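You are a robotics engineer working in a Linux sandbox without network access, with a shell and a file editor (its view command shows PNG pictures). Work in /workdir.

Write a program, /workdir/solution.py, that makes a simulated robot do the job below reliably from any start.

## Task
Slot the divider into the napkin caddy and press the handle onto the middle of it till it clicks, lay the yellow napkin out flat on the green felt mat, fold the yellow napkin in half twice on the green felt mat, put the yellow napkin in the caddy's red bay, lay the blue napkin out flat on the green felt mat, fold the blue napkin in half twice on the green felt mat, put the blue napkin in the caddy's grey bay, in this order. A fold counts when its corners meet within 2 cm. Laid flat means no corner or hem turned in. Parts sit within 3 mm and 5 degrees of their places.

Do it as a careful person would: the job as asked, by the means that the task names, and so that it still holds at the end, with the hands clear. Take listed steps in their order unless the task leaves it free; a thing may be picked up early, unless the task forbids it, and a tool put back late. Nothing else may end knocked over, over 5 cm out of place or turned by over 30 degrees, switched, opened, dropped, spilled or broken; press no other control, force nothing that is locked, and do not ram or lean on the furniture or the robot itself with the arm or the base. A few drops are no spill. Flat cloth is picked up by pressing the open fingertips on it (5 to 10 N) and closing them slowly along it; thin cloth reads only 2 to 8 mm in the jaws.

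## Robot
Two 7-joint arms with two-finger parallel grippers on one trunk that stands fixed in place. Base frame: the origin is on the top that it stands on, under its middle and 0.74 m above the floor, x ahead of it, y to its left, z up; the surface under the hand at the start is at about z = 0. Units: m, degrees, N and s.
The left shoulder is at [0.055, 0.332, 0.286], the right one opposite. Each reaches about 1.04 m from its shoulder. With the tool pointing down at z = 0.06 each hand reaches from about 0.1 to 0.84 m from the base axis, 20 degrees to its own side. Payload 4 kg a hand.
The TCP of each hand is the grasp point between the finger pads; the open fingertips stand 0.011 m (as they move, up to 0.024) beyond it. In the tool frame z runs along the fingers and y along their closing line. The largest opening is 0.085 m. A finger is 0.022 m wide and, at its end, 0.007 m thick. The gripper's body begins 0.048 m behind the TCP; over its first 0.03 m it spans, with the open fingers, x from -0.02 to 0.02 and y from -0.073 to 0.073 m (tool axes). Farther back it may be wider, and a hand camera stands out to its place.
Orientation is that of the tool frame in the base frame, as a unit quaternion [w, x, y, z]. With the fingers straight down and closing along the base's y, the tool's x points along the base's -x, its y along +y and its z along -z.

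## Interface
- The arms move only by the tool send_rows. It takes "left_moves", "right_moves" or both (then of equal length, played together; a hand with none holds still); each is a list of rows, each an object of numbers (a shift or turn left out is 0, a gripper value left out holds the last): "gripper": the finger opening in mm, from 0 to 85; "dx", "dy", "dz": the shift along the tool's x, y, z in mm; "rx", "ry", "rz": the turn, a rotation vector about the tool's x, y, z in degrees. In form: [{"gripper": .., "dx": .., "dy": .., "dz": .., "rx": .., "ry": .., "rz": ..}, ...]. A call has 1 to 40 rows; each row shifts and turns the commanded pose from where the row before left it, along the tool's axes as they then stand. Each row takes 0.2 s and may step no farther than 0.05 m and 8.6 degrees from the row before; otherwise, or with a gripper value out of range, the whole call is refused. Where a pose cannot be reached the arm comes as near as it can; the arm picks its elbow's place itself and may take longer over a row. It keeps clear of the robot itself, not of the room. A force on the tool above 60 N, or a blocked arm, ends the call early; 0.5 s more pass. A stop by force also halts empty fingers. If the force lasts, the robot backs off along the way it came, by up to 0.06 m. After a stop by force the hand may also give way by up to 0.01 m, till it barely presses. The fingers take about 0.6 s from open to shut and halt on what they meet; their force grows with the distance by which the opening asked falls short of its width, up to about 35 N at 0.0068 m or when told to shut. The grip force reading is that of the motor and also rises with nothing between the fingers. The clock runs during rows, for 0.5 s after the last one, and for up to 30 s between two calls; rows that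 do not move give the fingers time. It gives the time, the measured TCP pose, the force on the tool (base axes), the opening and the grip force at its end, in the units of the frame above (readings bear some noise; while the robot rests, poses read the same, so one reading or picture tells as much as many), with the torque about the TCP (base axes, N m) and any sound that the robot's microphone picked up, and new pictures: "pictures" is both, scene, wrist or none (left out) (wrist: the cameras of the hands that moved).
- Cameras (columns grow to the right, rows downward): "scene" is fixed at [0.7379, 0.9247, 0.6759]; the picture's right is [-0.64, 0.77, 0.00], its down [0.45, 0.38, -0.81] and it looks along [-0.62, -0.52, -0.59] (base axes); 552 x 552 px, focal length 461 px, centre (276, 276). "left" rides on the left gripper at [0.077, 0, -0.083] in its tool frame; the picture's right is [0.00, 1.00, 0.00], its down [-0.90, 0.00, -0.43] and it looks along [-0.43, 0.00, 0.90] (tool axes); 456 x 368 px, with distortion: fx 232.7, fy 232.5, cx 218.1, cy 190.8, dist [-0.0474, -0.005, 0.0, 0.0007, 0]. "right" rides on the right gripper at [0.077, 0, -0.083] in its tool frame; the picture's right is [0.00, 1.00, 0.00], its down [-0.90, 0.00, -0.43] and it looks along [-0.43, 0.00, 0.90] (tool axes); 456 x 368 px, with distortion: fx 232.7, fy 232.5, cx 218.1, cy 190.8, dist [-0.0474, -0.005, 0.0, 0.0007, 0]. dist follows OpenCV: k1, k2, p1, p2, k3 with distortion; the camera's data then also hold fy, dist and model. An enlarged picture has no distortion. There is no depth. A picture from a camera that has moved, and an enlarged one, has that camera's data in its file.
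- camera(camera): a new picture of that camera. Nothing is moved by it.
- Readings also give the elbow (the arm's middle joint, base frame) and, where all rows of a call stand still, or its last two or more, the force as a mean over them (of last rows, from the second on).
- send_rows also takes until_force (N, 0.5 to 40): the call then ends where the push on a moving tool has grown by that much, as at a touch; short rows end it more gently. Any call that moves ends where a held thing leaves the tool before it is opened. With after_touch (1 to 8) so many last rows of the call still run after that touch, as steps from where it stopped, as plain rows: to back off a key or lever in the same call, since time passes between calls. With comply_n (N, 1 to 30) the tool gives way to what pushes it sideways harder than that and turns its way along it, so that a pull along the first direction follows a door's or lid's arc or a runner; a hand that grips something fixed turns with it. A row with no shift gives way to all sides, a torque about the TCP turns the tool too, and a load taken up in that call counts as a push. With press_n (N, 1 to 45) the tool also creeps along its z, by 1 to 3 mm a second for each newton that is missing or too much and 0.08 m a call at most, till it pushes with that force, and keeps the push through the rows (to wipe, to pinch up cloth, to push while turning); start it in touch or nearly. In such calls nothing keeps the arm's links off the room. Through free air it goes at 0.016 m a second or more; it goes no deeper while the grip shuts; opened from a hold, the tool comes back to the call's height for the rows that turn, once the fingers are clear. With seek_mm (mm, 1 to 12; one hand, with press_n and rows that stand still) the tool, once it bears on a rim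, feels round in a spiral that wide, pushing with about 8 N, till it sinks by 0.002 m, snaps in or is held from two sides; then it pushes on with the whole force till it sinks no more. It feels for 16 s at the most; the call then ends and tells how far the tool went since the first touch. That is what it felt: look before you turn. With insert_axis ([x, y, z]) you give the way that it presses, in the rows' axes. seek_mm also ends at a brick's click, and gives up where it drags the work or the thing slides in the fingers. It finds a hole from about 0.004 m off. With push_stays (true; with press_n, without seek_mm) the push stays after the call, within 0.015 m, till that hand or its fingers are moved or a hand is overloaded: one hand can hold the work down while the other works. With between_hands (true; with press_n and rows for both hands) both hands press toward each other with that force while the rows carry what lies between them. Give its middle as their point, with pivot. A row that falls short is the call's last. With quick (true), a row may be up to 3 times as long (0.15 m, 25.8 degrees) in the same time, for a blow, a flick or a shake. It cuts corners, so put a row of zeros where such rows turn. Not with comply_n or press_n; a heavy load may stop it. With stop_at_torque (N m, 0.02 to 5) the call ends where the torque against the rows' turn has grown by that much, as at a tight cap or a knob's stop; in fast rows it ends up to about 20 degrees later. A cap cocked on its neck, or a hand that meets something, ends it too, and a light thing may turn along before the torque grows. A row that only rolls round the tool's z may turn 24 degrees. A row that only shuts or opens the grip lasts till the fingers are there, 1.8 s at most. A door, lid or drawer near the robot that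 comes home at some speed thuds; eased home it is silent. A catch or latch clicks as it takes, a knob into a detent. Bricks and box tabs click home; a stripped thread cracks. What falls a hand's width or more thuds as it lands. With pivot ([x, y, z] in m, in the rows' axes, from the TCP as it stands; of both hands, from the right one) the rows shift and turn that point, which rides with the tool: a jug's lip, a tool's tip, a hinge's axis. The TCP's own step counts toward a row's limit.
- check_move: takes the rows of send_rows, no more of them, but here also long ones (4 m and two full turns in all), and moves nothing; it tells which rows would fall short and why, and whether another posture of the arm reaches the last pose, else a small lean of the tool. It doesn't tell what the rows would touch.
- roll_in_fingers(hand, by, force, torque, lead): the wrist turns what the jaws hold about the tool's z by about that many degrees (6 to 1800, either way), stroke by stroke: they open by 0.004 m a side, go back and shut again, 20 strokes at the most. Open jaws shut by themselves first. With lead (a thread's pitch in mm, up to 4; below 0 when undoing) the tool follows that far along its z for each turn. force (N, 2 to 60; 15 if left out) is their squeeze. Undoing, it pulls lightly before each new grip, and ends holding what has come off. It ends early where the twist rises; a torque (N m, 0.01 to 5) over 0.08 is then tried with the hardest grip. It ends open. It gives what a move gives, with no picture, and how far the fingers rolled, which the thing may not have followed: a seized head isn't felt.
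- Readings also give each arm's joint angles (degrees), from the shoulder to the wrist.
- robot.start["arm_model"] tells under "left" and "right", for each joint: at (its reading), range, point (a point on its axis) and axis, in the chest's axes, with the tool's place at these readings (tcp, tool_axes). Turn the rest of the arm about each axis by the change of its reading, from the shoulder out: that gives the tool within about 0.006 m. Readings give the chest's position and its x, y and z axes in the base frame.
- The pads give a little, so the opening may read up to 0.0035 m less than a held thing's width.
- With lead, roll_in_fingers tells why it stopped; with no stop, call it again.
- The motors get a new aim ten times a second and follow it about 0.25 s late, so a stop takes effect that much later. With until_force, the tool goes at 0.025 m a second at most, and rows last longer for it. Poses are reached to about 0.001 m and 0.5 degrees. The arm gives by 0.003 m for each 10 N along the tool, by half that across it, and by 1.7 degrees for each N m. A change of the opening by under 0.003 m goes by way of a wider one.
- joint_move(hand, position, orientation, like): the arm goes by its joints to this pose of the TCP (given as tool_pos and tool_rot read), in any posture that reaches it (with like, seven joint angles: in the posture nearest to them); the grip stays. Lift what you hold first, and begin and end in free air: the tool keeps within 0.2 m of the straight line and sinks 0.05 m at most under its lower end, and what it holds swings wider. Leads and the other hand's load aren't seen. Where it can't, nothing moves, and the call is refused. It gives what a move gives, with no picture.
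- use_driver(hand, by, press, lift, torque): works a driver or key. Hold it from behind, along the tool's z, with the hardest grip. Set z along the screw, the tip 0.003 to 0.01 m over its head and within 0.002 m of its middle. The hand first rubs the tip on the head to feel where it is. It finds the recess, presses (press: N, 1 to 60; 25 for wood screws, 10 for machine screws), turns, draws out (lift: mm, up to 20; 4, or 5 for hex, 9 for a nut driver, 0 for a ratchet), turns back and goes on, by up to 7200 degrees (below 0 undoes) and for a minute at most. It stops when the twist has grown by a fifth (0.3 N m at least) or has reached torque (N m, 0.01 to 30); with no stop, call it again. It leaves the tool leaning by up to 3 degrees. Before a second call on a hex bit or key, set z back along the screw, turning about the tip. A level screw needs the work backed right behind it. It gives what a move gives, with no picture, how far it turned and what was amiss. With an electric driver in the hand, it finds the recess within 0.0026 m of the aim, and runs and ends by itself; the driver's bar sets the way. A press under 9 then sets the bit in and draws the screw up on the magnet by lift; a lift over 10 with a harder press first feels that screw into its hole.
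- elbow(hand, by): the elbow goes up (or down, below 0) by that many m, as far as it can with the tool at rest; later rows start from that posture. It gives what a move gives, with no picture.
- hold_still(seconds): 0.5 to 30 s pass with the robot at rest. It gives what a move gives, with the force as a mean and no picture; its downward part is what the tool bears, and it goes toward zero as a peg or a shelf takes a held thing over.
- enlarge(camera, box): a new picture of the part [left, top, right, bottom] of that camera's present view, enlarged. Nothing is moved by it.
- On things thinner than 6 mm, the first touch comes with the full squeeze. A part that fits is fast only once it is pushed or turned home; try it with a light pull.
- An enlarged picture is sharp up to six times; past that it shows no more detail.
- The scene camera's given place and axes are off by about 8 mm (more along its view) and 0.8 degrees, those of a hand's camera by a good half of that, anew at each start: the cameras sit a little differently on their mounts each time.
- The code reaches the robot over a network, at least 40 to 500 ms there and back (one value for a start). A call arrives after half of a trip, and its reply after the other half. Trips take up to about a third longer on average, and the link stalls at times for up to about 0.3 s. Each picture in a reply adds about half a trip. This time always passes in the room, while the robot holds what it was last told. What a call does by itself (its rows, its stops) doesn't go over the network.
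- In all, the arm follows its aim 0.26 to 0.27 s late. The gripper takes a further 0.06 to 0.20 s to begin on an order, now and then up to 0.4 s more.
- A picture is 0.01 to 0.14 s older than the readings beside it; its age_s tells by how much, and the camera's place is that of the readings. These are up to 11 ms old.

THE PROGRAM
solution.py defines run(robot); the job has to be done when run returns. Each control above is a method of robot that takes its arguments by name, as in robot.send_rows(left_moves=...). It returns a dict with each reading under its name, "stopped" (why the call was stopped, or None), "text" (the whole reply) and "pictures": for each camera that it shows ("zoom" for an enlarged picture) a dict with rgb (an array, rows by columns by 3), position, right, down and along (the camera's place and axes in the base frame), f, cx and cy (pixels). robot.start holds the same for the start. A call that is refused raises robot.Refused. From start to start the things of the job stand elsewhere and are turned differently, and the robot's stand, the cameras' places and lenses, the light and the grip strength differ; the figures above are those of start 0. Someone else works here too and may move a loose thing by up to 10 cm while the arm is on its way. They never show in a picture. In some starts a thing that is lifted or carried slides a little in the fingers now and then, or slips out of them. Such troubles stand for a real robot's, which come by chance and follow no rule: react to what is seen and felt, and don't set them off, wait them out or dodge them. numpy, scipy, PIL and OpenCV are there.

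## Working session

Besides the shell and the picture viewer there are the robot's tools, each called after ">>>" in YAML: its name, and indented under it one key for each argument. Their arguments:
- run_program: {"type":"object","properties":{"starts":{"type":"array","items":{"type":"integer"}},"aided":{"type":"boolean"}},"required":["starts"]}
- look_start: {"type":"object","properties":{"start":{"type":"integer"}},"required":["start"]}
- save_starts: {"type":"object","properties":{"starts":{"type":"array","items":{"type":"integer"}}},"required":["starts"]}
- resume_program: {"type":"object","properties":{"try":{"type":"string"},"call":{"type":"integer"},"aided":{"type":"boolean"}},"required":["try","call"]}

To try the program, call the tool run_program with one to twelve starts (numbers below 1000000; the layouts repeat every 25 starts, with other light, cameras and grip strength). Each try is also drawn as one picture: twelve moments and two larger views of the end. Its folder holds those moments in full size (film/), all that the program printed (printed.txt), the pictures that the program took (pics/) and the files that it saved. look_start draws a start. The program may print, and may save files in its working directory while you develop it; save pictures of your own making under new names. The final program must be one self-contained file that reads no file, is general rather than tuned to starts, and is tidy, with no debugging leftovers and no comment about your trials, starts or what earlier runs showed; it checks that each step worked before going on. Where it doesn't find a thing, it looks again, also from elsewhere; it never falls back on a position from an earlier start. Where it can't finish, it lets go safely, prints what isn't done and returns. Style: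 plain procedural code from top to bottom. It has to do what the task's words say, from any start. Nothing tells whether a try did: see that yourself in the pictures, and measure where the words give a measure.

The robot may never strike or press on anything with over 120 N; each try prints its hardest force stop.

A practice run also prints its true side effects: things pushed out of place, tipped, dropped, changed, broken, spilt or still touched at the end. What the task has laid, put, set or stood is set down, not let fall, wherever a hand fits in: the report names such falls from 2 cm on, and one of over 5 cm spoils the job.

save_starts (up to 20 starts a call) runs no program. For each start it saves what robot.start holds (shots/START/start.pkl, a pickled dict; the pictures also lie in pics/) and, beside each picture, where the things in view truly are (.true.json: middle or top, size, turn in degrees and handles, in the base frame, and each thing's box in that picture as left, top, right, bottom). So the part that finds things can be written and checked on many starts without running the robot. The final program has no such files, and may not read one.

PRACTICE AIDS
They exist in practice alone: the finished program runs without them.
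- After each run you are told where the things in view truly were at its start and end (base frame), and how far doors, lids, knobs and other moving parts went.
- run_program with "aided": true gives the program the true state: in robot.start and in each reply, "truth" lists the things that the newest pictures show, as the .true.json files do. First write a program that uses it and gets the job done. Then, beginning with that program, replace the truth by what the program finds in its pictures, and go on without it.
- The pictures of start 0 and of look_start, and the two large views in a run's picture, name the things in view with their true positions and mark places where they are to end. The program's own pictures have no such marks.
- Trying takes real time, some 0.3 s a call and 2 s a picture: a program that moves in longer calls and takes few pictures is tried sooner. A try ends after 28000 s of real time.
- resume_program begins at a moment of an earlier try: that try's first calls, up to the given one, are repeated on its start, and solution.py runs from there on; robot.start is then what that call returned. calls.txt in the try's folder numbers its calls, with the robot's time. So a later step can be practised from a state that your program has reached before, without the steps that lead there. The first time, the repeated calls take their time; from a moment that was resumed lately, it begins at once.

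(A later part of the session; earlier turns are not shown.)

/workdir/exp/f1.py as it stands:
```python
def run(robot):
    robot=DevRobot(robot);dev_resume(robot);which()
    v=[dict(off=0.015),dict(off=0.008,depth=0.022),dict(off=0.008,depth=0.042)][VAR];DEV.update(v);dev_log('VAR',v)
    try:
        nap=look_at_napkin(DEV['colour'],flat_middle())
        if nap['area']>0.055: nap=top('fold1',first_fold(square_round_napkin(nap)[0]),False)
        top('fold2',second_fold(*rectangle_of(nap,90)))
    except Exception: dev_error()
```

```bash
cd /workdir && cat src/70_fold.py src/80_run.py
```

```text
# ---------------------------------------------------------------- folding

# How a napkin that hangs by its middle line is laid down: the fingertips' way from where its hems end up, and their height.
FOLDING_ARC = [(-0.06, 0.125), (0, 0.107), (0.05, 0.082), (0.09, 0.045), (0.116, 0.014), (0.14, 0.014), (0.14, 0.07)]
# How a folded napkin is drawn into its bay and left: the fingertips' way from the bay's middle, their height, and the fingers' pitch.
STOWING_ARC = [(-0.125, 0.2, 0), (-0.125, 0.13, 0), (-0.05, 0.1, 10), (0.003, 0.06, 18), (0.039, 0.018, 18), (0.043, 0.05, 12), (0.043, 0.12, 0)]
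# How far a folded napkin has to jut out over the table's edge for a finger to get under it, and how far that finger keeps from the edge.
OVERHANG, CLAMP_GAP = 0.036, 0.008


def planned(*request):
    cost, ways = fit_ways(*request)
    dev_log("plan", sys._getframe(1).f_code.co_name, cost, *[np.round(np.array(w)[[0, 3, -3], 3:]).astype(int).tolist() for w in (ways or {}).values()])  # DEV
    if cost > 100:
        raise Setback("the napkin or its place is out of reach")
    return ways


def rectangle_of(napkin, course):
    """The middle, heading and half sizes (along and across that heading) of the rectangle that fits the outline."""
    line = napkin["outline"][::2]
    middle, _, angle = cv2.minAreaRect((line * 1000).astype(np.float32))
    middle, course = np.array(middle) / 1000, course + wrap(angle - course, 90)

    def misses(x):
        return (np.abs((line - x[:2]) @ turn("z", 500 * x[2])[:2, :2]) - x[3:]).max(1)

    half = np.abs((line - middle) @ turn("z", course)[:2, :2]).max(0)
    x = least_squares(misses, np.r_[middle, course / 500, half], loss="soft_l1", f_scale=0.002).x
    return x[:2], 500 * x[2], x[3:]


def lies_folded(napkin, folds):
    """Whether the outline is that of a napkin that is folded so many times, edge on edge."""
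    middle, course, half = rectangle_of(napkin, 90)
    corners = middle + (half * [[1, 1], [-1, 1], [-1, -1], [1, -1]]) @ turn("z", course)[:2, :2].T
    gap = np.linalg.norm(np.linspace(corners, np.roll(corners, -1, 0), 12).reshape(-1, 1, 2) - napkin["outline"], axis=2).min(1).max()
    dev_log("NOTE", "rect", folds, *(2000 * half).round().astype(int), "g%d" % (1000 * gap))  # DEV
    return gap < 0.018 and np.abs(half - (SIDE / 2 / folds, SIDE / 4)).max() < 0.007


def first_fold(square):
    """Lift the flat napkin by its middle line and lay it down doubled, so that one end juts out over the table's edge."""
    middle, line = square.mean(0), 90 + wrap(heading(square[1] - square[0]), 90)
    hem = np.array([STATE["front"] + OVERHANG - 0.005 - SIDE / 2, STATE["mat"][0][1] - 0.025])
    places = [(middle, z, line, 0) for z in (MAT_TOP, 0.07, 0.15)] + [((middle + hem) / 2 + (0, 0.025), 0.155, 45, 12)]
    places += [(hem - (0, ahead), z, 0, np.interp(ahead, (0, 0.1), (25, 0))) for ahead, z in FOLDING_ARC]
    wanted = {hand: [stance(xy + sign * (SIDE / 2 - (0.019 if i else 0.017)) * toward(yaw), z, yaw, (0, lean * (sign < 0)))
                     for i, (xy, z, yaw, lean) in enumerate(places)] for hand, sign in zip(HANDS, (1, -1))}
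    for i, change in ((0, (-0.002, 0, 0)), (-3, (0, 0, -0.004)), (-2, (0, -0.005, -0.005)), (-1, (0, -0.005, 0))):
        wanted["left"][i][:3] += change
    ways = planned(wanted, [(0, 15, 0), (5, 15, 10)] + [(10, 20, 20)] * 5 + [(8, 20, 15), (5, 20, 10), (8, 20, 10), (8, 20, 15)])
    pinch(ways, 50)
    move(stages(ways, 1, 5), step=0.02, settle=4)
    check_hold(HANDS)
    move(stages(ways, 5, -2), step=0.015)
    check_hold(HANDS)
    let_go(stages(ways, -2))
    return hem - (0, 0.066)


def by_lower_tip(xy, z, pitch, mm):
    """The stance of a hand that is pitched toward -x and open by so many mm, with its lower fingertip at a given place."""
    lower = stance(xy, z, 90, (-pitch, 0))
    return drawn_back(lower - np.r_[pose_of(lower)[1][:, 1], 0, 0, 0] * mm / 2000, -0.013 * (mm / 85) ** 2)


def lift_from_edge(y, lift):
    """Reach under the part that juts out, so as to take all its layers as they lie, and lift it through these places (x, z, pitch)."""
    wanted = [by_lower_tip((STATE["front"] + x, y), z, pitch, mm) for x, z, pitch, mm in (
        (0.055, 0.05, 40, 80), (0.05, -0.04, 45, 80), (CLAMP_GAP, -0.04, 50, 80), (CLAMP_GAP, 0.005, 50, 80), (CLAMP_GAP, 0.007, 45, 0))]
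    wanted += [by_lower_tip((x, y), z, pitch, 0) for x, z, pitch in lift]
    ways = planned({"left": wanted}, [(0, 0, 0)] * 5 + [(0, 5, 5)] * len(lift))
    travel({"left": ways["left"][0], "right": REST["right"]}, grip=80, settle=0)
    move(stages(ways, 1, 4), step=0.012)
    move(stages(ways, 4, 5), step=0.005, grip=(80, 0), settle=3)
    dev_log("NOTE", "W", opening("left"))  # DEV
    check_hold(ways)
    move(stages(ways, 5), step=0.018, settle=4)
    check_hold(ways)


def trailing_end(colour, expected):
    """The middle of the end that lies on the mat, while the hand holds up the other one."""
    napkin = napkin_in(close_up("scene", square_round(expected - (0.03, 0), 0.11, 0)), colour, expected, 0.15, MAT_TOP + 0.003,
                       square_round(expected - (0.03, 0), 0.095, 0))
    dev_napkin("half", napkin, colour, tips=[]); dev_truth(colour + " napkin", "HALF")  # DEV
    if napkin is not None:
        line = napkin["outline"]
        x = np.percentile(line[np.abs(line[:, 1] - expected[1]) < 0.05, 0], 80)
        sides = line[np.abs(line[:, 0] - x + 0.025) < 0.01, 1]
        seen = np.array([x, (sides.max(initial=-1) + sides.min(initial=1)) / 2])
        dev_log("NOTE", "end", *(1000 * (seen - expected)).astype(int), int(1000 * np.ptp(sides)))  # DEV
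        if np.linalg.norm(seen - expected) < 0.025:
            return seen
    return expected


def second_fold(colour, napkin):
    """Lift the doubled napkin by the end that juts out, draw its other half over the table's edge onto the mat, and lay the end on it."""
    middle, _, half = rectangle_of(napkin, 0)
    end, front = np.array([STATE["mat"][0][0] + 0.172, middle[1]]), STATE["front"]
    depth = middle[0] - half[0] + SIDE + 0.003 - front - CLAMP_GAP
    hang = SIDE - depth
    dev_log("NOTE", "depth", int(1000 * depth))  # DEV
    lift_from_edge(middle[1], [(front + 0.02, 0.06, 40), (front + 0.04, 0.16, 15), (front + 0.05, hang + 0.005, 0), (front + 0.05, 0.14, 0),
                               (front - 0.02, 0.11, 0), (end[0] - 0.16, hang - 0.118, 25)])
    dev_snap("strip", np.r_[end - (0.07, 0), 0.04], 0.13)  # DEV
    end = trailing_end(colour, end)
    arc = [(0.145, 0.1, 25, 0), (0.085, 0.085, 30, 0), (depth + 0.012, 0.04, 40, 0), (depth, 0.016, 45, 0),
           (depth, 0.016, 45, 24), (-0.02, 0.015, 45, 24), (-0.03, 0.06, 45, 24)]
    ways = planned({"left": [by_lower_tip(end - (back, 0), *rest) for back, *rest in arc]}, [(0, 5, 5)] * 3 + [(0, 0, 0)] * 4,
                   [180 * (present("left")[3] < 0)])
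    move(stages(ways, 0, 4), step=0.015)
    check_hold(ways)
    move(stages(ways, 4, 5), step=0.005, grip=(0, 24))
    move(stages(ways, 5), step=0.015, settle=0)
    return end - (0.066, 0)


# ---------------------------------------------------------------- stowing

def push_to_edge(middle, course, half):
    """Push the folded napkin along the table till it juts out over the front edge."""
    start, end = middle - (half[1] + 0.014) * toward(course - 90), np.array([STATE["front"] + OVERHANG - 2 * half[1], middle[1]])
    stops = ((start, 0.06, course - 90), (start, MAT_TOP, course - 90), (end, MAT_TOP, 0), (end - (0.03, 0), 0.06, 0))
    if end[0] - start[0] > 0.022:
        slide([fit_ways({"left": [stance(xy, z, yaw, -20 * toward(yaw)) for xy, z, yaw in stops]}, [(0, 5, 0)] * 4)], 5, 70)
    dev_snap("pushed", np.r_[STATE["front"] - 0.03, middle[1], 0.0], 0.1); dev_log("NOTE", "PU", dev_pairs(DEV["colour"])[-1])  # DEV


def bay_of(colour):
    """The middle of a napkin's bay, and the way along the divider that leads away from the robot."""
    middle, axes = STATE["caddy"]
    return middle[:2] + (1 if colour == "yellow" else -1) * BAY_MIDDLE * axes[:2, 0], np.sign(axes[1, 1]) * axes[:2, 1]


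def plan_stowing(colour, flips):
    bay, out = bay_of(colour)
    return planned({"left": [stance(bay + s * out, z, heading(out) + 90, -pitch * out) for s, z, pitch in STOWING_ARC]},
                   [(5, 10, 16)] * 3 + [(0, 6, 10)] * 4, flips)


def stow(colour, rectangle):
    """Lift the folded napkin, draw it in over the caddy's rim and lay it on the bay's floor."""
    push_to_edge(*rectangle)
    lift_from_edge(rectangle[0][1], [(STATE["front"] - back, z, pitch) for back, z, pitch in ((0.015, 0.05, 40), (0.06, 0.1, 15), (0.09, 0.13, 0), (0.1, 0.19, 0))])
    above = plan_stowing(colour, (0, 180))["left"][0]
    travel({"left": above}, step=0.025, settle=4)
    dev_snap("hang", present("left")[:3] - 0.07 * UP, 0.13); dev_log("NOTE", "H", dev_pairs(colour)[-1], opening("left")); dev_mark("hang")  # DEV
    check_hold(["left"])
    refind_caddy([close_up("scene", corners_of(STATE["caddy"], CADDY_HALF + 0.03)), snapshot("left")])
    ways = plan_stowing(colour, [180 * (abs(wrap(above[3])) < 90)])
    move(stages(ways, 0, -2), step=0.015)
    check_hold(ways)
    let_go(stages(ways, -2))


def look_into_bay(colour):
    """What lies of the napkin on its bay's floor, or None."""
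    bay = bay_of(colour)[0]
    floor = corners_of((np.r_[bay, FLOOR], STATE["caddy"][1]), np.array([BAY_HALF - 0.002, BAY_HALF - 0.002, 0]))
    look_down("left", bay, 0.32)
    return napkin_in(close_up("left", square_round(bay, 0.1, FLOOR)), colour, bay, 0.2, FLOOR + 0.004, floor)


def fetch_back(napkin):
    """Take a napkin that lies untidily in its bay out again. Gives its middle and the way it trails."""
    cost, act = min((plan_trail("left", {"grasp": napkin["middle"], "inward": toward(yaw)}) for yaw in (0, -90, 180)), key=lambda plan: plan[0])
    if cost > 100:
        raise Setback("the napkin in the bay is out of reach")
    return act()


# ---------------------------------------------------------------- the job

def clear_hands():
    """Set down over the table what the hands hold, let go of it, and lift them."""
    holding = [hand for hand in HANDS if STATE["grip"][hand] == 0 and opening(hand) > 0.0005]
    back = max([0] + [present(hand)[0] - STATE["mat"][0][0] - 0.1 for hand in holding if present(hand)[2] > 0.05])
    if back > 0 and STATE["fitted"] == 2:
        play({hand: track_through([present(hand), present(hand) - [back, 0, 0, 0, 0, 0]]) for hand in HANDS}, step=0.02)
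    if holding:
        play({hand: track_through([present(hand), at_height(present(hand), min(0.015, present(hand)[2]))]) for hand in holding},
             step=0.005, until_force=6)
    for hand in HANDS:
        if STATE["grip"][hand] == 0:
            set_grip([hand], min(85, 1000 * opening(hand) + 25))
    play({hand: track_through([present(hand), at_height(present(hand), max(0.13, present(hand)[2]))]) for hand in HANDS}, step=0.02)


def attempt(step, *arguments):
    """What a step gives, or None if it meets a setback; then the hands let go."""
    try:
        return step(*arguments)
    except (Setback, STATE["robot"].Refused) as setback:
        dev_error()  # DEV
        print("Setback:", setback)
    for _ in range(3):
        try:
            clear_hands()
            break
        except (Setback, STATE["robot"].Refused) as setback:
            dev_error()  # DEV
            print("Setback while letting go:", setback)
    return None


def succeeds(step, *arguments):
    """Try a step a few times, each time from a new look."""
    return any(attempt(lambda: step(*arguments) or True) for _ in range(5))


def advance(colour, memory):
    """Look at a napkin and do what comes next for it. Gives True once it lies folded in its bay."""
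    DEV["colour"] = colour  # DEV
    if memory["stage"] == 3:
        napkin = look_into_bay(colour)
        dev_bay(colour, napkin)  # DEV
        if napkin is not None and lies_folded(napkin, 2):
            return True
        memory["near"], memory["trailed"] = (None, None) if napkin is None else fetch_back(napkin)
        memory.update(stage=2, slides=0)
    near, memory["near"] = memory["near"], None
    napkin = look_at_napkin(colour, near)
    memory["near"] = napkin["middle"]
    dev_look(colour, napkin, memory)  # DEV
    if memory["stage"] >= 2 and lies_folded(napkin, 2):
        memory["stage"] = 3
        stow(colour, rectangle_of(napkin, 90))
    elif memory["stage"] >= 1 and lies_folded(napkin, 1):
        memory["stage"] = 2
        memory["near"] = second_fold(colour, napkin)
    else:
        memory["stage"] = 0
        square = flatten_once(napkin, memory)
        if square is not None:
            memory["stage"] = 1
            memory["near"] = first_fold(square)
    return False


def fold_and_stow(colour):
    memory = {"stage": 0, "near": None, "trailed": None, "tried": [], "slides": 0}
    memory = STATE.setdefault("memory " + colour, memory)  # DEV
    return any(attempt(advance, colour, memory) for _ in range(60))


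def run(robot):
    begin(robot)
    steps = [("find the mat and the caddy", succeeds, survey), ("slot in the divider", succeeds, slot_divider),
             ("press on the handle", succeeds, press_handle)]
    steps += [(f"lay out, fold and stow the {colour} napkin", fold_and_stow, colour) for colour in NAPKINS]
    for i, (_, do, what) in enumerate(steps):
        if not do(what):
            print("Not done:", "; ".join(name for name, _, _ in steps[i:]))
            break
        dev_mark("step%d" % i)  # DEV
    else:
        print("The caddy is assembled and both napkins lie folded in their bays.")
    attempt(travel, REST)
```

```bash
cd /workdir && cat src/50_cloth.py src/60_spread.py
```

```text
# ---------------------------------------------------------------- seeing a napkin

CELL = 0.001
SIDE = 0.275
NAPKINS = ("yellow", "blue")


def beyond_mat(points):
    """How far points lie beyond the mat's edge; below 0 they are on it."""
    middle, axes = STATE["mat"]
    return (np.abs((np.asarray(points)[..., :2] - middle[:2]) @ axes[:2, :2]) - MAT_HALF[:2]).max(-1)


def hull_mask(view, points, grid):
    """Which cells of a level grid lie behind the convex body round these points, as seen by a camera."""
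    return sample(dict(view, free=outline_mask(view, points)), grid)[1]


def napkin_in(view, colour, middle, half=0.3, z=MAT_TOP + 0.002, within=None):
    """The napkin as seen from above: picture, mask and outline (anticlockwise, a point each mm), or None.

    It is sought between the points given as within, or else outside the caddy.
    """
    grid = level_grid(middle, half, z, CELL)
    rgb, seen = sample(view, grid)
    caddy = np.concatenate([corners_of(box[:2], box[2] + 0.003) for box in STATE["obstacles"]])
    seen &= ~hull_mask(view, caddy, grid) if within is None else hull_mask(view, within, grid)
    smooth = cv2.GaussianBlur(rgb, (0, 0), 0.8)
    dyed = opened(coloured(smooth, colour) & seen, 1)
    body = largest(opened(closed(dyed, 5), 3))
    if body.sum() < 2500:
        return None
    near = cv2.dilate(body.astype(np.uint8), disc(8)) > 0
    mask = closed(dyed & near, 5)
    felt = opened(coloured(smooth, "felt") & seen, 2)
    if felt.sum() > 500:
        on_mat = beyond_mat(grid) < -0.004
        light = on_mat & near & seen & (smooth[..., 0] > 1.7 * np.median(smooth[felt][:, 0])) & closed(mask, 12)
        mask = (mask & ~on_mat) | closed((dyed & near) | light, 2)
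    mask = ndimage.binary_fill_holes(largest(opened(mask, 1)))
    contour = max(cv2.findContours(mask.astype(np.uint8), cv2.RETR_EXTERNAL, cv2.CHAIN_APPROX_NONE)[0], key=len)[::-1, 0]
    line = ndimage.gaussian_filter1d(grid[contour[:, 1], contour[:, 0], :2], 1.2, axis=0, mode="wrap")
    length = np.r_[0, np.cumsum(np.linalg.norm(np.diff(line, axis=0), axis=1))]
    outline = np.stack([np.interp(np.arange(0, length[-1], CELL), length, c) for c in line.T], 1)
    tint = np.subtract(*chroma(smooth))
    hidden = cv2.erode(seen.astype(np.uint8), disc(3), borderValue=0) == 0
    others = opened(coloured(smooth, NAPKINS[colour == "yellow"]) | coloured(smooth, "teal"), 3) & seen
    return {"rgb": rgb, "mask": mask, "origin": grid[0, 0, :2], "outline": outline, "middle": grid[mask][:, :2].mean(0),
            "area": mask.sum() * CELL ** 2, "hidden": hidden, "whole": (mask & hidden).sum() < 12, "eye": view["pos"],
            "paleness": 1 - tint / np.median(tint[mask]), "others": grid[others][::20, :2]}


def cell_of(napkin, xy):
    return np.clip(np.round((np.asarray(xy) - napkin["origin"]) / CELL).astype(int), 0, len(napkin["mask"]) - 1)


def value_at(napkin, name, xy):
    cell = cell_of(napkin, xy)
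    return napkin[name][cell[..., 1], cell[..., 0]]


def inward_at(napkin, point):
    """The way from a point of the outline into the cloth."""
    cloth = napkin["origin"] + 2 * CELL * np.argwhere(napkin["mask"][::2, ::2])[:, ::-1]
    return unit(cloth[np.linalg.norm(cloth - point, axis=1) < 0.04].mean(0) - point)


def tips_of(napkin):
    """The outline's convex points, each with its chance of being one of the napkin's own corners.

    The stripes keep farther from a corner than from any other point of the hem.
    """
    line = napkin["outline"]

    def bend(span):
        ahead, behind = np.roll(line, -span, 0) - line, line - np.roll(line, span, 0)
        return wrap(np.degrees(np.arctan2(ahead[:, 1], ahead[:, 0]) - np.arctan2(behind[:, 1], behind[:, 0])))

    inner = cv2.erode(napkin["mask"].astype(np.uint8), disc(4)) > 0
    stripes = napkin["origin"] + CELL * np.argwhere(inner & (napkin["paleness"] > 0.3))[:, ::-1]
    sharp = bend(6) + bend(16)
    tips = []
    for i in np.flatnonzero((sharp == ndimage.maximum_filter1d(sharp, 21, mode="wrap")) & (sharp > 55)):
        sides = [unit(line[(i + 24 * way) % len(line)] - line[(i + 4 * way) % len(line)]) for way in (1, -1)]
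        angle = np.degrees(np.arccos(np.clip(sides[0] @ sides[1], -1, 1)))
        plain = np.linalg.norm(stripes - line[i], axis=1).min(initial=0.04)
        chance = np.interp(plain, (0.018, 0.027), (0.15, 0.65)) * np.interp(sharp[i], (70, 140), (0.15, 1))
        inward = inward_at(napkin, line[i])
        if not value_at(napkin, "hidden", line[i]):
            tips.append({"at": line[i], "index": i, "inward": inward, "angle": angle, "score": chance,
                         "grasp": line[i] + np.interp(angle, (50, 80), (0.031, 0.025)) * inward})
    return tips


def look_at_napkin(colour, near=None):
    """Look down on the napkin with the hand that is better placed; search for it if it is not near the given point."""
    middle, yaw, looks = STATE["mat"][0][:2], 0, 0
    for lookout in middle + np.array([[0, -0.2], [0, -0.2], [0.05, 0], [0.05, -0.4], [-0.15, -0.3], [0.05, 0.1], [0.05, 0]]):
        if near is None:
            travel(REST, grip=85)
            napkin = napkin_in(snapshot("scene"), colour, middle - (0.1, 0.15), 0.38)
            near = lookout if napkin is None else napkin["middle"]
        hand = "left" if near[1] > 0.27 else "right"
        napkin = napkin_in(look_down(hand, near, 0.46 if hand == "left" else 0.38, yaw), colour, near)
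        if napkin is None:
            near = None
            continue
        low, high, looks = napkin["outline"].min(0) - 0.02, napkin["outline"].max(0) + 0.02, looks + 1
        if napkin["whole"] or looks > 1:
            box = [[x, y, 0] for x in (low[0], high[0]) for y in (low[1], high[1])]
            return napkin_in(close_up(hand, box), colour, (low + high) / 2) or napkin
        near, yaw = (low + high) / 2, 90 * (high - low)[::-1].argmax() * (-1 if hand == "left" else 1)
    raise Setback(f"the {colour} napkin is not in sight")


# ---------------------------------------------------------------- laying a napkin out flat

PINCH_MM = 44
LAYING_SLACK = [(18, 22, 22)] * 4 + [(18, 22, 18)] * 2


def stages(ways, first, last=None):
    return {hand: way[first:last] for hand, way in ways.items()}


def touch_down(ways, width, press):
    """Come down from the second stance of each way to the first, and press there; a hand without a way keeps aside."""
    travel({hand: ways[hand][1] if hand in ways else REST[hand] for hand in HANDS}, grip=width, settle=0)
    move({hand: [way[0] + np.r_[up * UP, 0, 0, 0] for up in (0.03, 0.003)] for hand, way in ways.items()}, step=0.02, settle=1)
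    for _ in range(5):
        send({hand: [{"dz": 0.0}] * 3 for hand in ways}, press_n=press)
        if all(STATE["reply"][hand + "_contact_force"][2] > 0.6 * press for hand in ways):
            return
    raise Setback("the fingertips felt no table")


def check_hold(hands):
    for hand in hands:
        if opening(hand) < 0.0006:
            raise Setback(f"the {hand} hand has no cloth")


def pinch(ways, width=PINCH_MM, press=6):
    """Press the open fingertips on the cloth and shut them along it."""
    touch_down(ways, width, press)
    rows = [{"gripper": float(mm)} for mm in np.linspace(width, 0, round(width / 12) + 1)[1:]] + [{"dz": 0.0}]
    send(dict.fromkeys(ways, rows), press_n=press)
    check_hold(ways)


def let_go(ways, width=28):
    """Open a little and leave the cloth by these ways."""
    set_grip(ways, width)
    move(ways, step=0.018, settle=0)


def flat_middle():
    """Where the flat napkin's middle belongs: on the mat, and with its corners clear of the left column."""
    mat, column = STATE["mat"][0], STATE["shoulder"]["left"]
    return np.array([max(mat[0] + 0.015, column[0] + 0.19), np.clip(column[1] + 0.058, mat[1] - 0.033, mat[1])])


def laying_stances(span, way, skew, yaws):
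    """Both hands' stances from holding the cloth up to leaving it, drawn along x (way: +1 or -1) over the mat."""
    mat, home = STATE["mat"][0], flat_middle()
    depth = np.interp(span, (0.25, 0.3), (0.25, 0.22))
    if way < 0:
        start, end, low = STATE["front"] + 0.032, max(home[0] - 0.105, mat[0] + 0.165 - depth), depth - 0.03
    else:
        start, end, low = home[0] - 0.095, STATE["front"] - 0.021, depth - 0.002
    y = home[1] - 0.005 - max(0, 0.122 - span / 2)
    path = ((start, depth + 0.04), (start, low), ((start + end) / 2, low / 2 + 0.015 * way), (end - way * 0.04, 0.03), (end, 0.012), (end + 0.005, 0.08))
    return {hand: [stance((x + max(0, sign * skew), y + sign * np.sqrt(span ** 2 - skew ** 2) / 2), z, yaws[hand]) for x, z in path]
            for hand, sign in (("left", 1), ("right", -1))}


def plan_pair(points, body, skew):
    """The ways on which two hands pinch these points (left, right), lift the napkin and lay it down; skew sets the left ahead."""
    line, middle = points[0] - points[1], np.mean(points, 0)
    swing, span = wrap(90 - np.degrees(skew / 0.3) - heading(line)), np.linalg.norm(line) - 0.012
    if abs(swing) > 115:
        return np.inf, None
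    way = 1 if skew == 0 and (body - middle) @ toward(heading(line) - 90) < 0 else -1
    wanted = laying_stances(span, way, skew, dict.fromkeys(HANDS, heading(line) + swing))
    hang = (wanted["left"][0] + wanted["right"][0])[:2] / 2
    for hand, point, sign in zip(HANDS, points, (1, -1)):
        wanted[hand][:0] = [stance(point, MAT_TOP, heading(line))] + [
            stance(middle + k * (hang - middle) + sign * span / 2 * toward(heading(line) + k * swing), z, heading(line) + k * swing)
            for k, z in ((0, 0.09), (0.45, 0.24))]
    cost, ways = fit_ways(wanted, [(10, 18, 0), (12, 20, 10), (18, 22, 22)] + LAYING_SLACK)
    return cost + abs(swing) / 60, lambda: spread_by_pair(ways, way, skew)


def spread_by_pair(ways, way, skew):
    """Lift the napkin by two points, draw it taut between them, and lay it down. Gives its middle and the way it trails."""
    pinch(ways)
    move(stages(ways, 1, 4), step=0.03)
    check_hold(HANDS)
    line = (present("left") - present("right"))[:3]
    slack = (0.3 if skew else 0.245) - np.linalg.norm(line)
    if slack > 0.02 and abs(force_on("left")[1] - force_on("right")[1]) < 3:
        shift(["left"], slack * unit(line), step=0.0025, until_force=2, settle=0)
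        span = np.linalg.norm((present("left") - present("right"))[:3]) - 0.008
        ways = fit_ways(laying_stances(span, way, skew, {hand: ways[hand][3][3] for hand in HANDS}), LAYING_SLACK, (0,))[1] or ways
    dev_snap("hang", np.r_[(ways["left"][-6] + ways["right"][-6])[:2] / 2, 0.16], 0.2)  # DEV
    check_hold(HANDS)
    move(stages(ways, -6, -1), step=0.025)
    check_hold(HANDS)
    let_go(stages(ways, -1))
    return (ways["left"][-2] + ways["right"][-2])[:2] / 2 - (0.11 * way, 0), np.array([-way, 0])


def plan_trail(hand, tip):
    """The way on which one hand lifts the napkin clear by a tip and trails it out."""
    grasp, mat, sign = stance(tip["grasp"], MAT_TOP, heading(tip["inward"])), STATE["mat"][0], 1 if hand == "left" else -1
    end = np.array([mat[0] / 2 + 0.19, mat[1] - 0.07 + sign * 0.2])
    twist = np.clip(wrap(-90 * sign - grasp[3]), -70, 70)
    wanted = [grasp, at_height(grasp, 0.12)] + [stance(end - (0, sign * back), z, grasp[3] + twist)
                                                for back, z in ((0.2, 0.36), (0.4, 0.36), (0.21, 0.17), (0.05, 0.025), (0, 0.012), (0, 0.08))]
    cost, ways = fit_ways({hand: wanted}, [(20, 20, 0), (25, 20, 20)] + [(40, 30, 30)] * 3 + [(40, 20, 20)] * 3)
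    return cost, lambda: trail(ways, end, np.array([0, -sign]))


def trail(ways, end, back):
    """Gives the napkin's middle and the way it trails."""
    pinch(ways)
    move(stages(ways, 1, 4), step=0.035, settle=3)
    check_hold(ways)
    move(stages(ways, 4, -1), step=0.03)
    check_hold(ways)
    let_go(stages(ways, -1))
    return end + 0.17 * back, back


def moves_for(napkin, tips):
    """The moves that may open the napkin further: their worth, the points they pinch, and their planners.

    Trailed by any tip, a heap ends in one of its own corners. Laid down by the far end and a point
    beside that corner, it shows a whole hem in one layer. Laid down by that hem, it lies open.
    """
    line, body, moves = napkin["outline"], napkin["middle"], []

    def pair(worth, a, b, skew):
        moves.append((worth, [a, b], [lambda: plan_pair([a, b], body, skew), lambda: plan_pair([b, a], body, -skew)]))

    for tip in tips:
        moves.append((0.2 * tip["score"], [tip["grasp"]], [lambda hand=hand, tip=tip: plan_trail(hand, tip) for hand in HANDS]))
        far = max(tips, key=lambda other: np.linalg.norm(other["at"] - tip["at"]))
        axis = far["at"] - tip["at"]
        for side in (1, -1):
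            beside = line[(tip["index"] + side * 75) % len(line)]
            aside = abs((beside - tip["at"]) @ toward(heading(axis) + 90))
            worth = tip["score"] * np.interp(np.linalg.norm(axis), (0.26, 0.31), (0, 1)) * np.interp(aside, (0.015, 0.06), (0.2, 0.35))
            worth *= napkin["area"] < 0.8 * SIDE ** 2
            pair(worth, beside + 0.016 * inward_at(napkin, beside) + 0.008 * unit(axis), far["grasp"], 0.06)
        for other in tips:
            hem, chord = np.roll(line, -tip["index"], 0)[:(other["index"] - tip["index"]) % len(line)], other["at"] - tip["at"]
            worth = np.interp(np.linalg.norm(chord), (0.205, 0.255, 0.283, 0.3), (0, 1, 1, 0))
            worth *= np.interp(np.abs((hem - tip["at"]) @ toward(heading(chord) + 90)).max(initial=0), (0.018, 0.04), (1, 0))
            worth *= np.interp([tip["angle"], other["angle"]], (52, 74, 115, 150), (0, 1, 1, 0.5)).prod()
            pair(1.3 * worth * np.sqrt(tip["score"] * other["score"]), tip["grasp"], other["grasp"], 0)
    return moves


def open_up(napkin, memory):
    """Make the most promising move that is within reach."""
    tips = tips_of(napkin)
    if tips and memory["trailed"] is not None:
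        max(tips, key=lambda tip: tip["at"] @ memory["trailed"])["score"] = 1.0

    def free(point):
        return (clearance(np.r_[point, 0]) > 0.035 and point[0] < STATE["front"] - 0.013
                and np.linalg.norm(napkin["others"] - point, axis=1).min(initial=1) > 0.033)

    def repeats(points):
        return sum(len(tried) == len(points) and np.abs(np.subtract(tried, points)).max() < 0.025 for tried in memory["tried"][-3:])

    moves = [(worth * 0.4 ** repeats(points), points, planners)
             for worth, points, planners in moves_for(napkin, tips) if worth > 0 and all(map(free, points))]
    for worth, points, planners in sorted(moves, key=lambda entry: -entry[0])[:14]:
        cost, act = min((planner() for planner in planners), key=lambda plan: plan[0])
        dev_log("choice", worth, points, cost)  # DEV
        if cost < 60:
            dev_napkin("pick", napkin, DEV["colour"], points, tips)  # DEV
            memory["tried"].append(points)
            near, trailed = act()
            memory.update(near=near, trailed=trailed, slides=0)
            return
    raise Setback("no tip of the napkin is within reach")


def square_round_napkin(napkin):
    """The corners of the square that the napkin would fill if it lay flat, and how far and where the cloth falls short of it."""
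    line = napkin["outline"][::4]

    def misses(x):
        beyond = np.abs((line - x[:2]) @ turn("z", 500 * x[2])[:2, :2]).max(1) - SIDE / 2
        return np.r_[beyond, np.repeat(np.maximum(beyond, 0), 3)]

    middle, _, angle = cv2.minAreaRect((line * 1000).astype(np.float32))
    x = least_squares(misses, np.r_[np.array(middle) / 1000, angle / 500], loss="soft_l1", f_scale=0.002).x
    square = x[:2] + SIDE / np.sqrt(2) * toward(500 * x[2] + np.arange(45, 360, 90)).T
    rim = np.linspace(square, np.roll(square, -1, 0), 20).reshape(-1, 2)
    gaps = np.linalg.norm(rim[:, None] - napkin["outline"], axis=2).min(1)
    return square, gaps.max(), rim[gaps.argmax()]


def plan_slide(paths, yaws):
    stops = ((0, 0.06), (0, MAT_TOP), (1, MAT_TOP), (1, 0.06))
    return min((fit_ways({hand: [stance(path[i], z, yaw) for i, z in stops] for hand, path in paths.items()}, [(40, 20, 15)] * 4)
                for yaw in yaws), key=lambda plan: plan[0])


def slide(plans, press, width=0):
    """Press the fingertips down and draw them along the table, by the cheapest of these plans."""
    cost, ways = min(plans, key=lambda plan: plan[0])
    dev_log("slide", cost, press)  # DEV
    if ways is None:
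        raise Setback("that part of the napkin is out of reach")
    touch_down({hand: way[1::-1] for hand, way in ways.items()}, width, press)
    move({hand: [present(hand, way[1][3]) + way[2] - way[1]] for hand, way in ways.items()}, step=0.007, press_n=press, settle=0)
    move(stages(ways, 3), step=0.02, settle=0)


def stroke_out(napkin, bare):
    """Stroke a flap that lies turned in on top of the napkin out toward the place that it leaves bare."""
    crease = napkin["outline"][np.linalg.norm(napkin["outline"] - bare, axis=1).argmin()]
    out = -inward_at(napkin, crease)
    path = crease - (0.008 + 0.5 * np.linalg.norm(bare - crease)) * out, bare + 0.008 * out
    dev_napkin("stroke", napkin, DEV["colour"], path, [])  # DEV
    slide([plan_slide({hand: path}, [heading(out) + 90]) for hand in HANDS], 2.5)


def smooth(napkin, square):
    """Draw the napkin to or fro by two corners, spreading them: wrinkles come out, and what is tucked under rolls out behind."""
    home = flat_middle()
    stops = {-1: home[0] - SIDE / 2 + 0.016, 1: STATE["front"] - 0.018}
    way = 1 if square[:, 0].mean() < (stops[1] + stops[-1]) / 2 else -1
    inner = cv2.erode(napkin["mask"].astype(np.uint8), cv2.getStructuringElement(cv2.MORPH_ELLIPSE, (37, 27)))
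    inner = napkin["origin"] + CELL * np.argwhere(inner)[:, ::-1]
    inner = inner[inner[:, 0] < stops[1]]
    corners = [square[np.argmax(square @ (way, sign))] for sign in (1, -1)]
    starts = [inner[np.linalg.norm(inner - corner, axis=1).argmin()] for corner in corners]
    span = np.linalg.norm(starts[0] - starts[1])
    span += np.clip(0.6 * (SIDE - 0.023 - span), 0, 0.03)
    dev_napkin("slide", napkin, DEV["colour"], [*square, *starts], [])  # DEV
    side = home[1] - SIDE / 2 + 0.013
    slide([plan_slide({"left": (starts[0], (stops[way], side + span)), "right": (starts[1], (stops[way], side))}, (0, 90))], 3.5)


def flatten_once(napkin, memory):
    """Give the napkin's corners if it lies flat on the mat, or else make one move toward that."""
    square, gap, bare = square_round_napkin(napkin)
    share = napkin["area"] / SIDE ** 2
    dev_log("share", share, "gap", gap, "off", beyond_mat(square).max(), "whole", napkin["whole"])  # DEV
    slides, on_mat = memory["slides"], beyond_mat(square).max() < 0.012
    if gap < 0.009 and share > 0.93 and on_mat and slides:
        dev_napkin("flat", napkin, DEV["colour"], square, [])  # DEV
        return square
    if gap > 0.075 or share < 0.62 or slides >= (5 if gap < 0.03 else 3) + (not on_mat):
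        open_up(napkin, memory)
        return None
    memory.update(slides=slides + 1, trailed=None, near=flat_middle() + (0.02, 0))
    if slides == 2 and 0.009 < gap < 0.045:
        stroke_out(napkin, bare)
    else:
        smooth(napkin, square)
    return None
```

```bash
cd /workdir && cat src/90_dev.py exp/all.py exp/go.py exp/common.py tools/b.sh tools/f1.py; cat exp/old_fold2.py | sed -n 30,120p
```

```text
# ---------------------------------------------------------------- DEV
import pickle, os, time, traceback, sys
np.set_printoptions(precision=4, suppress=True, linewidth=220)
DEV = {"n": 0, "calls": 0, "truth": {}, "t0": time.time()}
def dev_log(*a):
    if DEV.get("offline"):
        if DEV["offline"] > 1: print(*a)
        return
    with open("log.txt", "a") as f: print("[%d %.0fs]" % (DEV["calls"], STATE["reply"]["t"]), *[round(float(x), 4) if isinstance(x, (float, np.floating)) else x for x in a], file=f)
def dev_view(view):
    DEV["n"] += 1
    view["id"] = "%03d_%s_%s" % (DEV["calls"], view["camera"], sys._getframe(2).f_code.co_name)
    view["truth"] = dict(DEV["truth"]); view["mat"] = STATE.get("mat"); view["caddy"] = STATE.get("caddy")
    os.makedirs("v", exist_ok=True)
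    pickle.dump(view, open("v/%s.pkl" % view["id"], "wb"))
def dev_img(name, rgb):
    if DEV.get("offline"): DEV["img"] = rgb; return
    os.makedirs("d", exist_ok=True)
    cv2.imwrite("d/%03d_%s.png" % (DEV["calls"], name), np.clip(rgb, 0, 255).astype(np.uint8)[:, :, ::-1])
def dev_snap(name, p, half=0.2, camera="scene"):
    p = np.r_[p, 0][:3]
    v = close_up(camera, [p + half * np.array(d) for d in np.r_[np.eye(3), -np.eye(3)]])
    im = v["rgb"].copy()
    for n, t in DEV["truth"].items():
        if n.endswith("napkin"):
            for i, u in enumerate(project(v, t["own_corners"]).astype(int)):
                cv2.circle(im, tuple(map(int, u)), 3, (255, 0, 0), 1); cv2.putText(im, str(i), (int(u[0]) + 4, int(u[1]) - 4), 0, 0.45, (255, 0, 0))
    dev_img(name, im)
def dev_truth(name, tag=""):
    t = DEV["truth"].get(name)
    if t:
        dev_log("TRUTH", tag, name, *[t[k] for k in ("own_corners", "lies_open", "top_z", "centre", "yaw", "tilt") if k in t])
    return t
def dev_mark(tag):
    dev_log("MARK", tag, "real", round(time.time() - DEV["t0"]))
    pickle.dump({k: v for k, v in STATE.items() if k != "robot"}, open("state_%03d.pkl" % DEV["calls"], "wb"))
class DevRobot:
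    def __init__(self, robot):
        self.r = robot; self.start = robot.start; self.Refused = robot.Refused
        DEV["truth"].update({t["name"]: t for t in robot.start.get("truth", [])})
    def __getattr__(self, name):
        def call(**kw):
            r = getattr(self.r, name)(**kw); DEV["calls"] += 1
            DEV["truth"].update({t["name"]: t for t in r.get("truth", [])})
            if "t" in r:
                hs = [h for h in HANDS if h + "_moves" in kw or kw.get("hand") == h]
                st = [f.name for f in traceback.extract_stack()[:-1] if f.filename.endswith("solution.py") and f.name not in ("send", "play", "run")]
                extra = {k: r[k] for k in r if not k.startswith(("left_", "right_", "chest", "stopped")) and "allow" not in k and k not in ("text", "t", "truth", "pictures")}
                with open("calls.log", "a") as f:
                    print(DEV["calls"], r["t"], ">".join(st[-3:]), [len(v) for k, v in kw.items() if k.endswith("moves")][:1], {k: v for k, v in kw.items() if not k.endswith("moves")} or "",
                          *["%s %s w%.1f F%s j%d/%d" % (h[0].upper(), ",".join("%.1f" % (1000 * x) for x in r[h + "_tool_pos"]), ",".join("%.1f" % x for x in r[h + "_contact_force"]) and 1000 * r[h + "_grip_width"], ",".join("%.1f" % x for x in r[h + "_contact_force"]), r[h + "_joint angles"][1], r[h + "_joint angles"][2]) for h in hs], (r["stopped"] or "")[:110], extra or "", file=f)
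            return r
        return call
def dev_resume(robot):
    """Restore the state that was saved at the moment this run resumes from."""
    import glob
    if robot.start.get("t", 1) == 0: return False
    for f in sorted(glob.glob("/workdir/runs/*/state_*.pkl"), reverse=True):
        s = pickle.load(open(f, "rb"))
        if -0.3 < robot.start["t"] - s["reply"]["t"] < 6 and all(np.allclose(s["reply"][h + "_joint angles"], robot.start[h + "_joint angles"], atol=0.8) for h in HANDS):
            STATE.update(s); STATE.setdefault("front", s["mat"][0][0] + 0.223); STATE.update(robot=robot, reply=robot.start); DEV["calls"] = int(f[-7:-4]); dev_log("RESUMED", f); return True
    raise SystemExit("no state %s" % {k: v for k, v in robot.start.items() if k == "t" or "joint" in k})
def dev_napkin(name, nap, colour, picks=(), tips=None, truth=None):
    im = np.clip(nap["rgb"] * 1.4, 0, 255).astype(np.uint8).copy()
    px = lambda p: tuple(int(v) for v in cell_of(nap, np.asarray(p)[:2]))
    for p in nap["outline"][::4]: im[px(p)[::-1]] = (255, 255, 255)
    for t in tips if tips is not None else tips_of(nap):
        cv2.circle(im, px(t["at"]), 2, (0, 255, 255), 1)
        cv2.putText(im, "%d" % (100 * t["score"] if "score" in t else t["angle"]), px(t["at"] - 0.018 * t["inward"] + [-0.008, 0.004]), 0, 0.38, (0, 255, 255))
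    t = (truth or DEV["truth"]).get(colour + " napkin")
    for i, c in enumerate(t["own_corners"] if t else []):
        cv2.circle(im, px(c), 4, (255, 0, 0), 1); cv2.putText(im, str(i), px(np.array(c) + [0.005, -0.003, 0]), 0, 0.45, (255, 0, 0))
    for p in picks: cv2.drawMarker(im, px(p), (255, 0, 255), cv2.MARKER_TILTED_CROSS, 8, 2)
    c = np.clip(cell_of(nap, (nap["outline"].min(0) + nap["outline"].max(0)) / 2), 200, max(200, len(im) - 200))
    dev_img(name, im[c[1] - 200:c[1] + 200, c[0] - 200:c[0] + 200])
def dev_tips(tag, hands=HANDS, half=0.05):
    for h in hands:
        p, r = measured(h); dev_snap(tag + h[0], p + 0.024 * r[:, 2] + 0.015 * r[:, 0], half, h)
def dev_fit(name, views, pose, share):
    dev_log("fit", name, pose[0], round(heading(pose[1][:, 0]), 2), "tilt", round(np.degrees(pose[1][2, 0]), 2), round(share, 2))
    for j, v in enumerate(views):
        im = np.clip(v["rgb"] * 1.3, 0, 255).astype(np.uint8)
        for (i, w, line, sights, count), miss in zip(*DEV["seen"]):
            if w is v:
                a, b = project(v, pose[0] + line @ pose[1].T)
                for u in (a, b): cv2.circle(im, tuple(int(round(x)) for x in u), 2, (0, 128, 255), 1)
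                for u, m in zip(project(v, v["pos"] + sights @ v["axes"]), miss):
                    cv2.circle(im, tuple(int(round(x)) for x in u), 1, (0, 255, 0) if abs(m) < 1.2 else (255, 0, 255), -1)
        dev_img("fit%s%d" % (name, j), im)
def dev_error():
    e = sys.exc_info()
    dev_log("ERROR", repr(e[1]), " > ".join("%s:%d" % (f.name, f.lineno) for f in traceback.extract_tb(e[2])[-5:]))
def dev_pairs(colour):
    if colour + " napkin" not in DEV["truth"]: return [0] * 6
    c = np.array(dev_truth(colour + " napkin")["own_corners"]); return sorted(int(1000 * np.linalg.norm(c[i] - c[j])) for i in range(4) for j in range(i))
def dev_look(colour, napkin, memory):
    p = dev_pairs(colour); dev_mark("look")
    if memory["stage"]:
        dev_log("NOTE", "F%d@%d" % (memory["stage"], DEV["calls"]), *(p[:2] if memory["stage"] == 1 else p[-1:])); dev_napkin("fold%d" % memory["stage"], napkin, colour, tips=[])
    if STATE["reply"]["t"] > DEV.get("until", 1e9) + 100 * bool(memory["stage"]): raise TimeoutError
def dev_bay(colour, napkin):
    if napkin is not None: dev_napkin("bay", napkin, colour, tips=[])
    dev_log("NOTE", "BAY", dev_pairs(colour)[-1]); dev_mark("look")
job = run
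seen_folded=lies_folded
def lies_folded(napkin,folds):
    seen_folded(napkin,folds);c=np.array(DEV['truth'][DEV['colour']+' napkin']['own_corners']);p=sorted(np.linalg.norm(c[i]-c[j]) for i in range(4) for j in range(i))
    return p[-1]<0.028 if folds==2 else p[1]<0.02 and p[2]>0.22 and napkin['outline'][:,0].max()>STATE['front']+0.01
def run(robot):
    robot=DevRobot(robot);DEV['until']=900
    try: job(robot)
    except Exception: dev_error()
def run(robot):
    robot=DevRobot(robot);dev_resume(robot)
    colour='blue' if 'memory blue' in STATE else 'yellow';DEV['until']=robot.start['t']+30
    try: fold_and_stow(colour);dev_mark('stowed')
    except Exception: dev_error()
def top(tag,near=None,side=True):
    colour=DEV['colour']
    nap=look_at_napkin(colour,STATE['mat'][0][:2] if near is None else near);dev_napkin(tag,nap,colour,tips=[])
    if side: dev_snap('side',np.r_[nap['middle'],0.0],0.05+0.3*np.ptp(nap['outline'],axis=0).max())
    c=np.array(dev_truth(colour+' napkin',tag)['own_corners']);dev_log('PAIRS',sorted(int(1000*np.linalg.norm(c[i]-c[j])) for i in range(4) for j in range(i)),*rectangle_of(nap,0));dev_mark(tag)
    return nap
def which():
    snapshot('scene');DEV['colour']=min(NAPKINS,key=lambda c:np.linalg.norm(DEV['truth'].get(c+' napkin',{'centre':[9,9,9]})['centre']-STATE['mat'][0]))
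def dump_yellow():
    snapshot('scene');c=DEV['truth']['yellow napkin']['centre'];to=STATE['caddy'][0][:2]+(0.03,0.06)
    ways=fit_ways({'left':[stance(c,z,0) for z in (0.003,0.1,0.32)]+[stance((0.36,0.5),0.34,0),stance(to,0.34,0),stance(to,0.14,0)]},[(40,20,0)]+[(40,20,20)]*5)[1]
    pinch(ways,70,8);move(stages(ways,1));set_grip(['left'],85)
cd /workdir; (echo "import glob; VAR=max(int(f.split('/')[-1][:3]) for f in glob.glob('/workdir/runs/*') if glob.glob(f+'/film.png'))-$(ls runs | tail -n 1 | cut -c1-3 | sed 's/^0*//')"; cat exp/common.py exp/$1.py) > /tmp/main.py; python3 tools/build.py dev /tmp/main.py; rm -f view/a.png; date +%T
import sys,re,glob,pickle,numpy as np
for r in sorted(glob.glob('/workdir/runs/%s*'%sys.argv[1])):
    t=open(r+'/log.txt').read()
    looks={int(m.group(1)):(m.group(2),np.array(eval(m.group(3)))*1000) for m in re.finditer(r'\[(\d+) \d+s\] TRUTH  (\w+ napkin) (\[\[.*?\]\])',t)}
    ms=list(re.finditer(r'NOTE F(\d)@(\d+)',t));flats=[int(f.split('/')[-1].split('_')[0]) for f in glob.glob(r+'/d/*_flat.png')]
    for m,m2 in zip(ms,ms[1:]+[None]):
        n=int(m.group(2))
        if m.group(1)!='1' or not [f for f in flats if f<n]: continue
        name,c=looks[n];c0=np.array(pickle.load(open(glob.glob(r+'/v/%03d_*'%max(f for f in flats if f<n))[0],'rb'))['truth'][name]['own_corners'])
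        o=np.argsort(-c0[:,1]);L,R=(sorted(p,key=lambda k:c0[k,0]) for p in (o[:2],o[2:]))
        s='%s:%s %s F1 top-bot edge %3d,%3d far %3d,%3d'%(r[-3:],n,name[0],*(c[L[0]]-c[L[1]])[:2],*(c[R[0]]-c[R[1]])[:2])
        if m2 and m2.group(1)=='2':
            c=looks[int(m2.group(2))][1];c=c[[L[0],L[1],R[1],R[0]]];s+=' F2 %s'%(' '.join('%3d,%3d'%tuple(p[:2]-c[2:,:2].mean(0)) for p in c))+' max %d'%max(np.linalg.norm(a-b) for a in c for b in c)
        print(s)
    return x[:2], 500 * x[2], x[3:]


def lies_folded(napkin, folds):
    """Whether the outline is that of a napkin that is folded so many times, edge on edge."""
    middle, course, half = rectangle_of(napkin, 90)
    corners = middle + (half * [[1, 1], [-1, 1], [-1, -1], [1, -1]]) @ turn("z", course)[:2, :2].T
    gap = np.linalg.norm(np.linspace(corners, np.roll(corners, -1, 0), 12).reshape(-1, 1, 2) - napkin["outline"], axis=2).min(1).max()
    dev_log("NOTE", "rect", folds, *(2000 * half).round().astype(int), "g%d" % (1000 * gap))  # DEV
    return gap < 0.018 and np.abs(half - (SIDE / 2 / folds, SIDE / 4)).max() < 0.007


def first_fold(square):
    """Lift the flat napkin by its middle line and lay it down doubled, with the fold toward +x."""
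    middle, line = square.mean(0) + (0.002, 0), 90 + wrap(heading(square[1] - square[0]), 90)
    hem = np.array([min(STATE["mat"][0][0] + 0.036, 0.265), STATE["mat"][0][1] - 0.012])
    places = [(middle, MAT_TOP, line), (middle, 0.07, line), (middle, 0.145, line)] + [(hem + (ahead, 0), z, 90) for ahead, z in FOLDING_ARC]
    wanted = {hand: [stance(xy + sign * (SIDE / 2 - (0.019 if i else 0.017)) * toward(yaw), z, yaw) for i, (xy, z, yaw) in enumerate(places)]
              for hand, sign in zip(HANDS, (1, -1))}
    ways = planned(wanted, [(0, 15, 0), (5, 15, 10)] + [(10, 20, 20)] * 4 + [(8, 20, 15), (5, 20, 10), (8, 20, 10), (8, 20, 15)])
    pinch(ways, 50)
    move(stages(ways, 1, 4), step=0.02)
    check_hold(HANDS)
    move(stages(ways, 4, -2), step=0.015)
    check_hold(HANDS)
    let_go(stages(ways, -2))
    return hem + (0.066, 0)


def take_end(ways, out):
    """One fingertip holds the cloth down while the other slides in on the mat and gathers both layers of the end against it."""
    width = 1000 * END_DEPTH + 6
    touch_down(ways, width, 8)
    step = STATE["aim"]["left"][1].T @ np.r_[-out, 0] * (width / 2 - 3) / 8
    rows = [dict(zip(("gripper", "dx", "dy", "dz"), (float(mm), *step.tolist()))) for mm in np.linspace(width, 0, 9)[1:]]
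    dev_log("NOTE", "share", round(1000 * (STATE["reply"]["left_ft_torque"][0] - 0.018 * force_on("left")[1]) / force_on("left")[2]))  # DEV
    send({"left": rows + [{"dz": 0.0}] * 3}, press_n=8)
    dev_snap("shut", present("left")[:3] + 0.01 * UP, 0.08)  # DEV
    check_hold(ways)


def second_fold(middle, course, half):
    """Take the doubled napkin's end toward +y and turn it over onto the other end."""
    out, arm = toward(course), half[0] - END_DEPTH
    arc = [(half[0] + (0.006 - END_DEPTH) / 2, z, -3.4) for z in (MAT_TOP, 0.07)]
    arc += [(0.75 * arm, 0.45 * arm, -15), (0.1 * arm, 0.9 * arm, -5), (-0.55 * arm, 0.75 * arm, 10), (0.005 - arm, 0.04, 10),
            (-0.005 - arm, 0.022, 10), (-0.025 - arm, 0.018, 0), (-0.085 - arm, 0.014, -5), (-0.09 - arm, 0.07, 0)]
    ways = planned({"left": [stance(middle + s * out, z, course + 90, pitch * out) for s, z, pitch in arc]},
                   [(0, 5, 0), (5, 10, 5)] + [(0, 6, 8)] * 5 + [(0, 5, 0)] * 2 + [(0, 6, 8)])
    take_end(ways, out)
    move(stages(ways, 2, -3), step=0.015)
    dev_log("NOTE", "W", opening("left"))  # DEV
    check_hold(ways)
    let_go(stages(ways, -3), 50)
    return middle - half[0] / 2 * out


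# ---------------------------------------------------------------- stowing

def push_to_edge(middle, course, half):
    """Push the folded napkin along the table till its first fold juts out over the front edge. Gives that point of the edge."""
    start, edge = middle - (half[1] + 0.014) * toward(course - 90), np.array([STATE["front"], middle[1]])
    end = edge + (OVERHANG - 2 * half[1], 0)
    stops = ((start, 0.06, course - 90), (start, MAT_TOP, course - 90), (end, MAT_TOP, 0), (end - (0.03, 0), 0.06, 0))
    if end[0] - start[0] > 0.022:
        slide([fit_ways({"left": [stance(xy, z, yaw, -20 * toward(yaw)) for xy, z, yaw in stops]}, [(0, 5, 0)] * 4)], 5, 70)
    dev_snap("pushed", np.r_[edge - (0.03, 0), 0.0], 0.1)  # DEV
    return edge


def lift_from_edge(edge):
    """Reach under the part that juts out, so as to take all four layers as they lie, and lift the napkin."""
    def by_lower_tip(x, z, mm):
        lower = stance(edge + (x, 0), z, 90, (-40, 0))
        return drawn_back(lower - np.r_[pose_of(lower)[1][:, 1], 0, 0, 0] * mm / 2000, -0.013 * (mm / 85) ** 2)

    wanted = [by_lower_tip(*place) for place in ((0.06, 0.05, 80), (0.06, -0.035, 80), (0.01, -0.035, 80), (0.008, 0.004, 80), (0.008, 0.004, 0))]
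    wanted += [stance(edge + (x, 0), z, 90, (pitch, 0)) for x, z, pitch in ((-0.015, 0.05, -35), (-0.06, 0.1, -15), (-0.09, 0.13, 0), (-0.1, 0.19, 0))]
    ways = planned({"left": wanted}, [(0, 0, 0)] * 5 + [(5, 5, 8)] * 4)
    travel({"left": ways["left"][0]}, grip=80, settle=0)
    move(stages(ways, 1, 4), step=0.012)
    move(stages(ways, 4, 5), step=0.005, grip=(80, 0), settle=3)
    check_hold(ways)
    move(stages(ways, 5), step=0.015)
    check_hold(ways)


def bay_of(colour):
    """The middle of a napkin's bay, and the way along the divider that leads away from the robot."""
    middle, axes = STATE["caddy"]
    return middle[:2] + (1 if colour == "yellow" else -1) * BAY_MIDDLE * axes[:2, 0], np.sign(axes[1, 1]) * axes[:2, 1]
```

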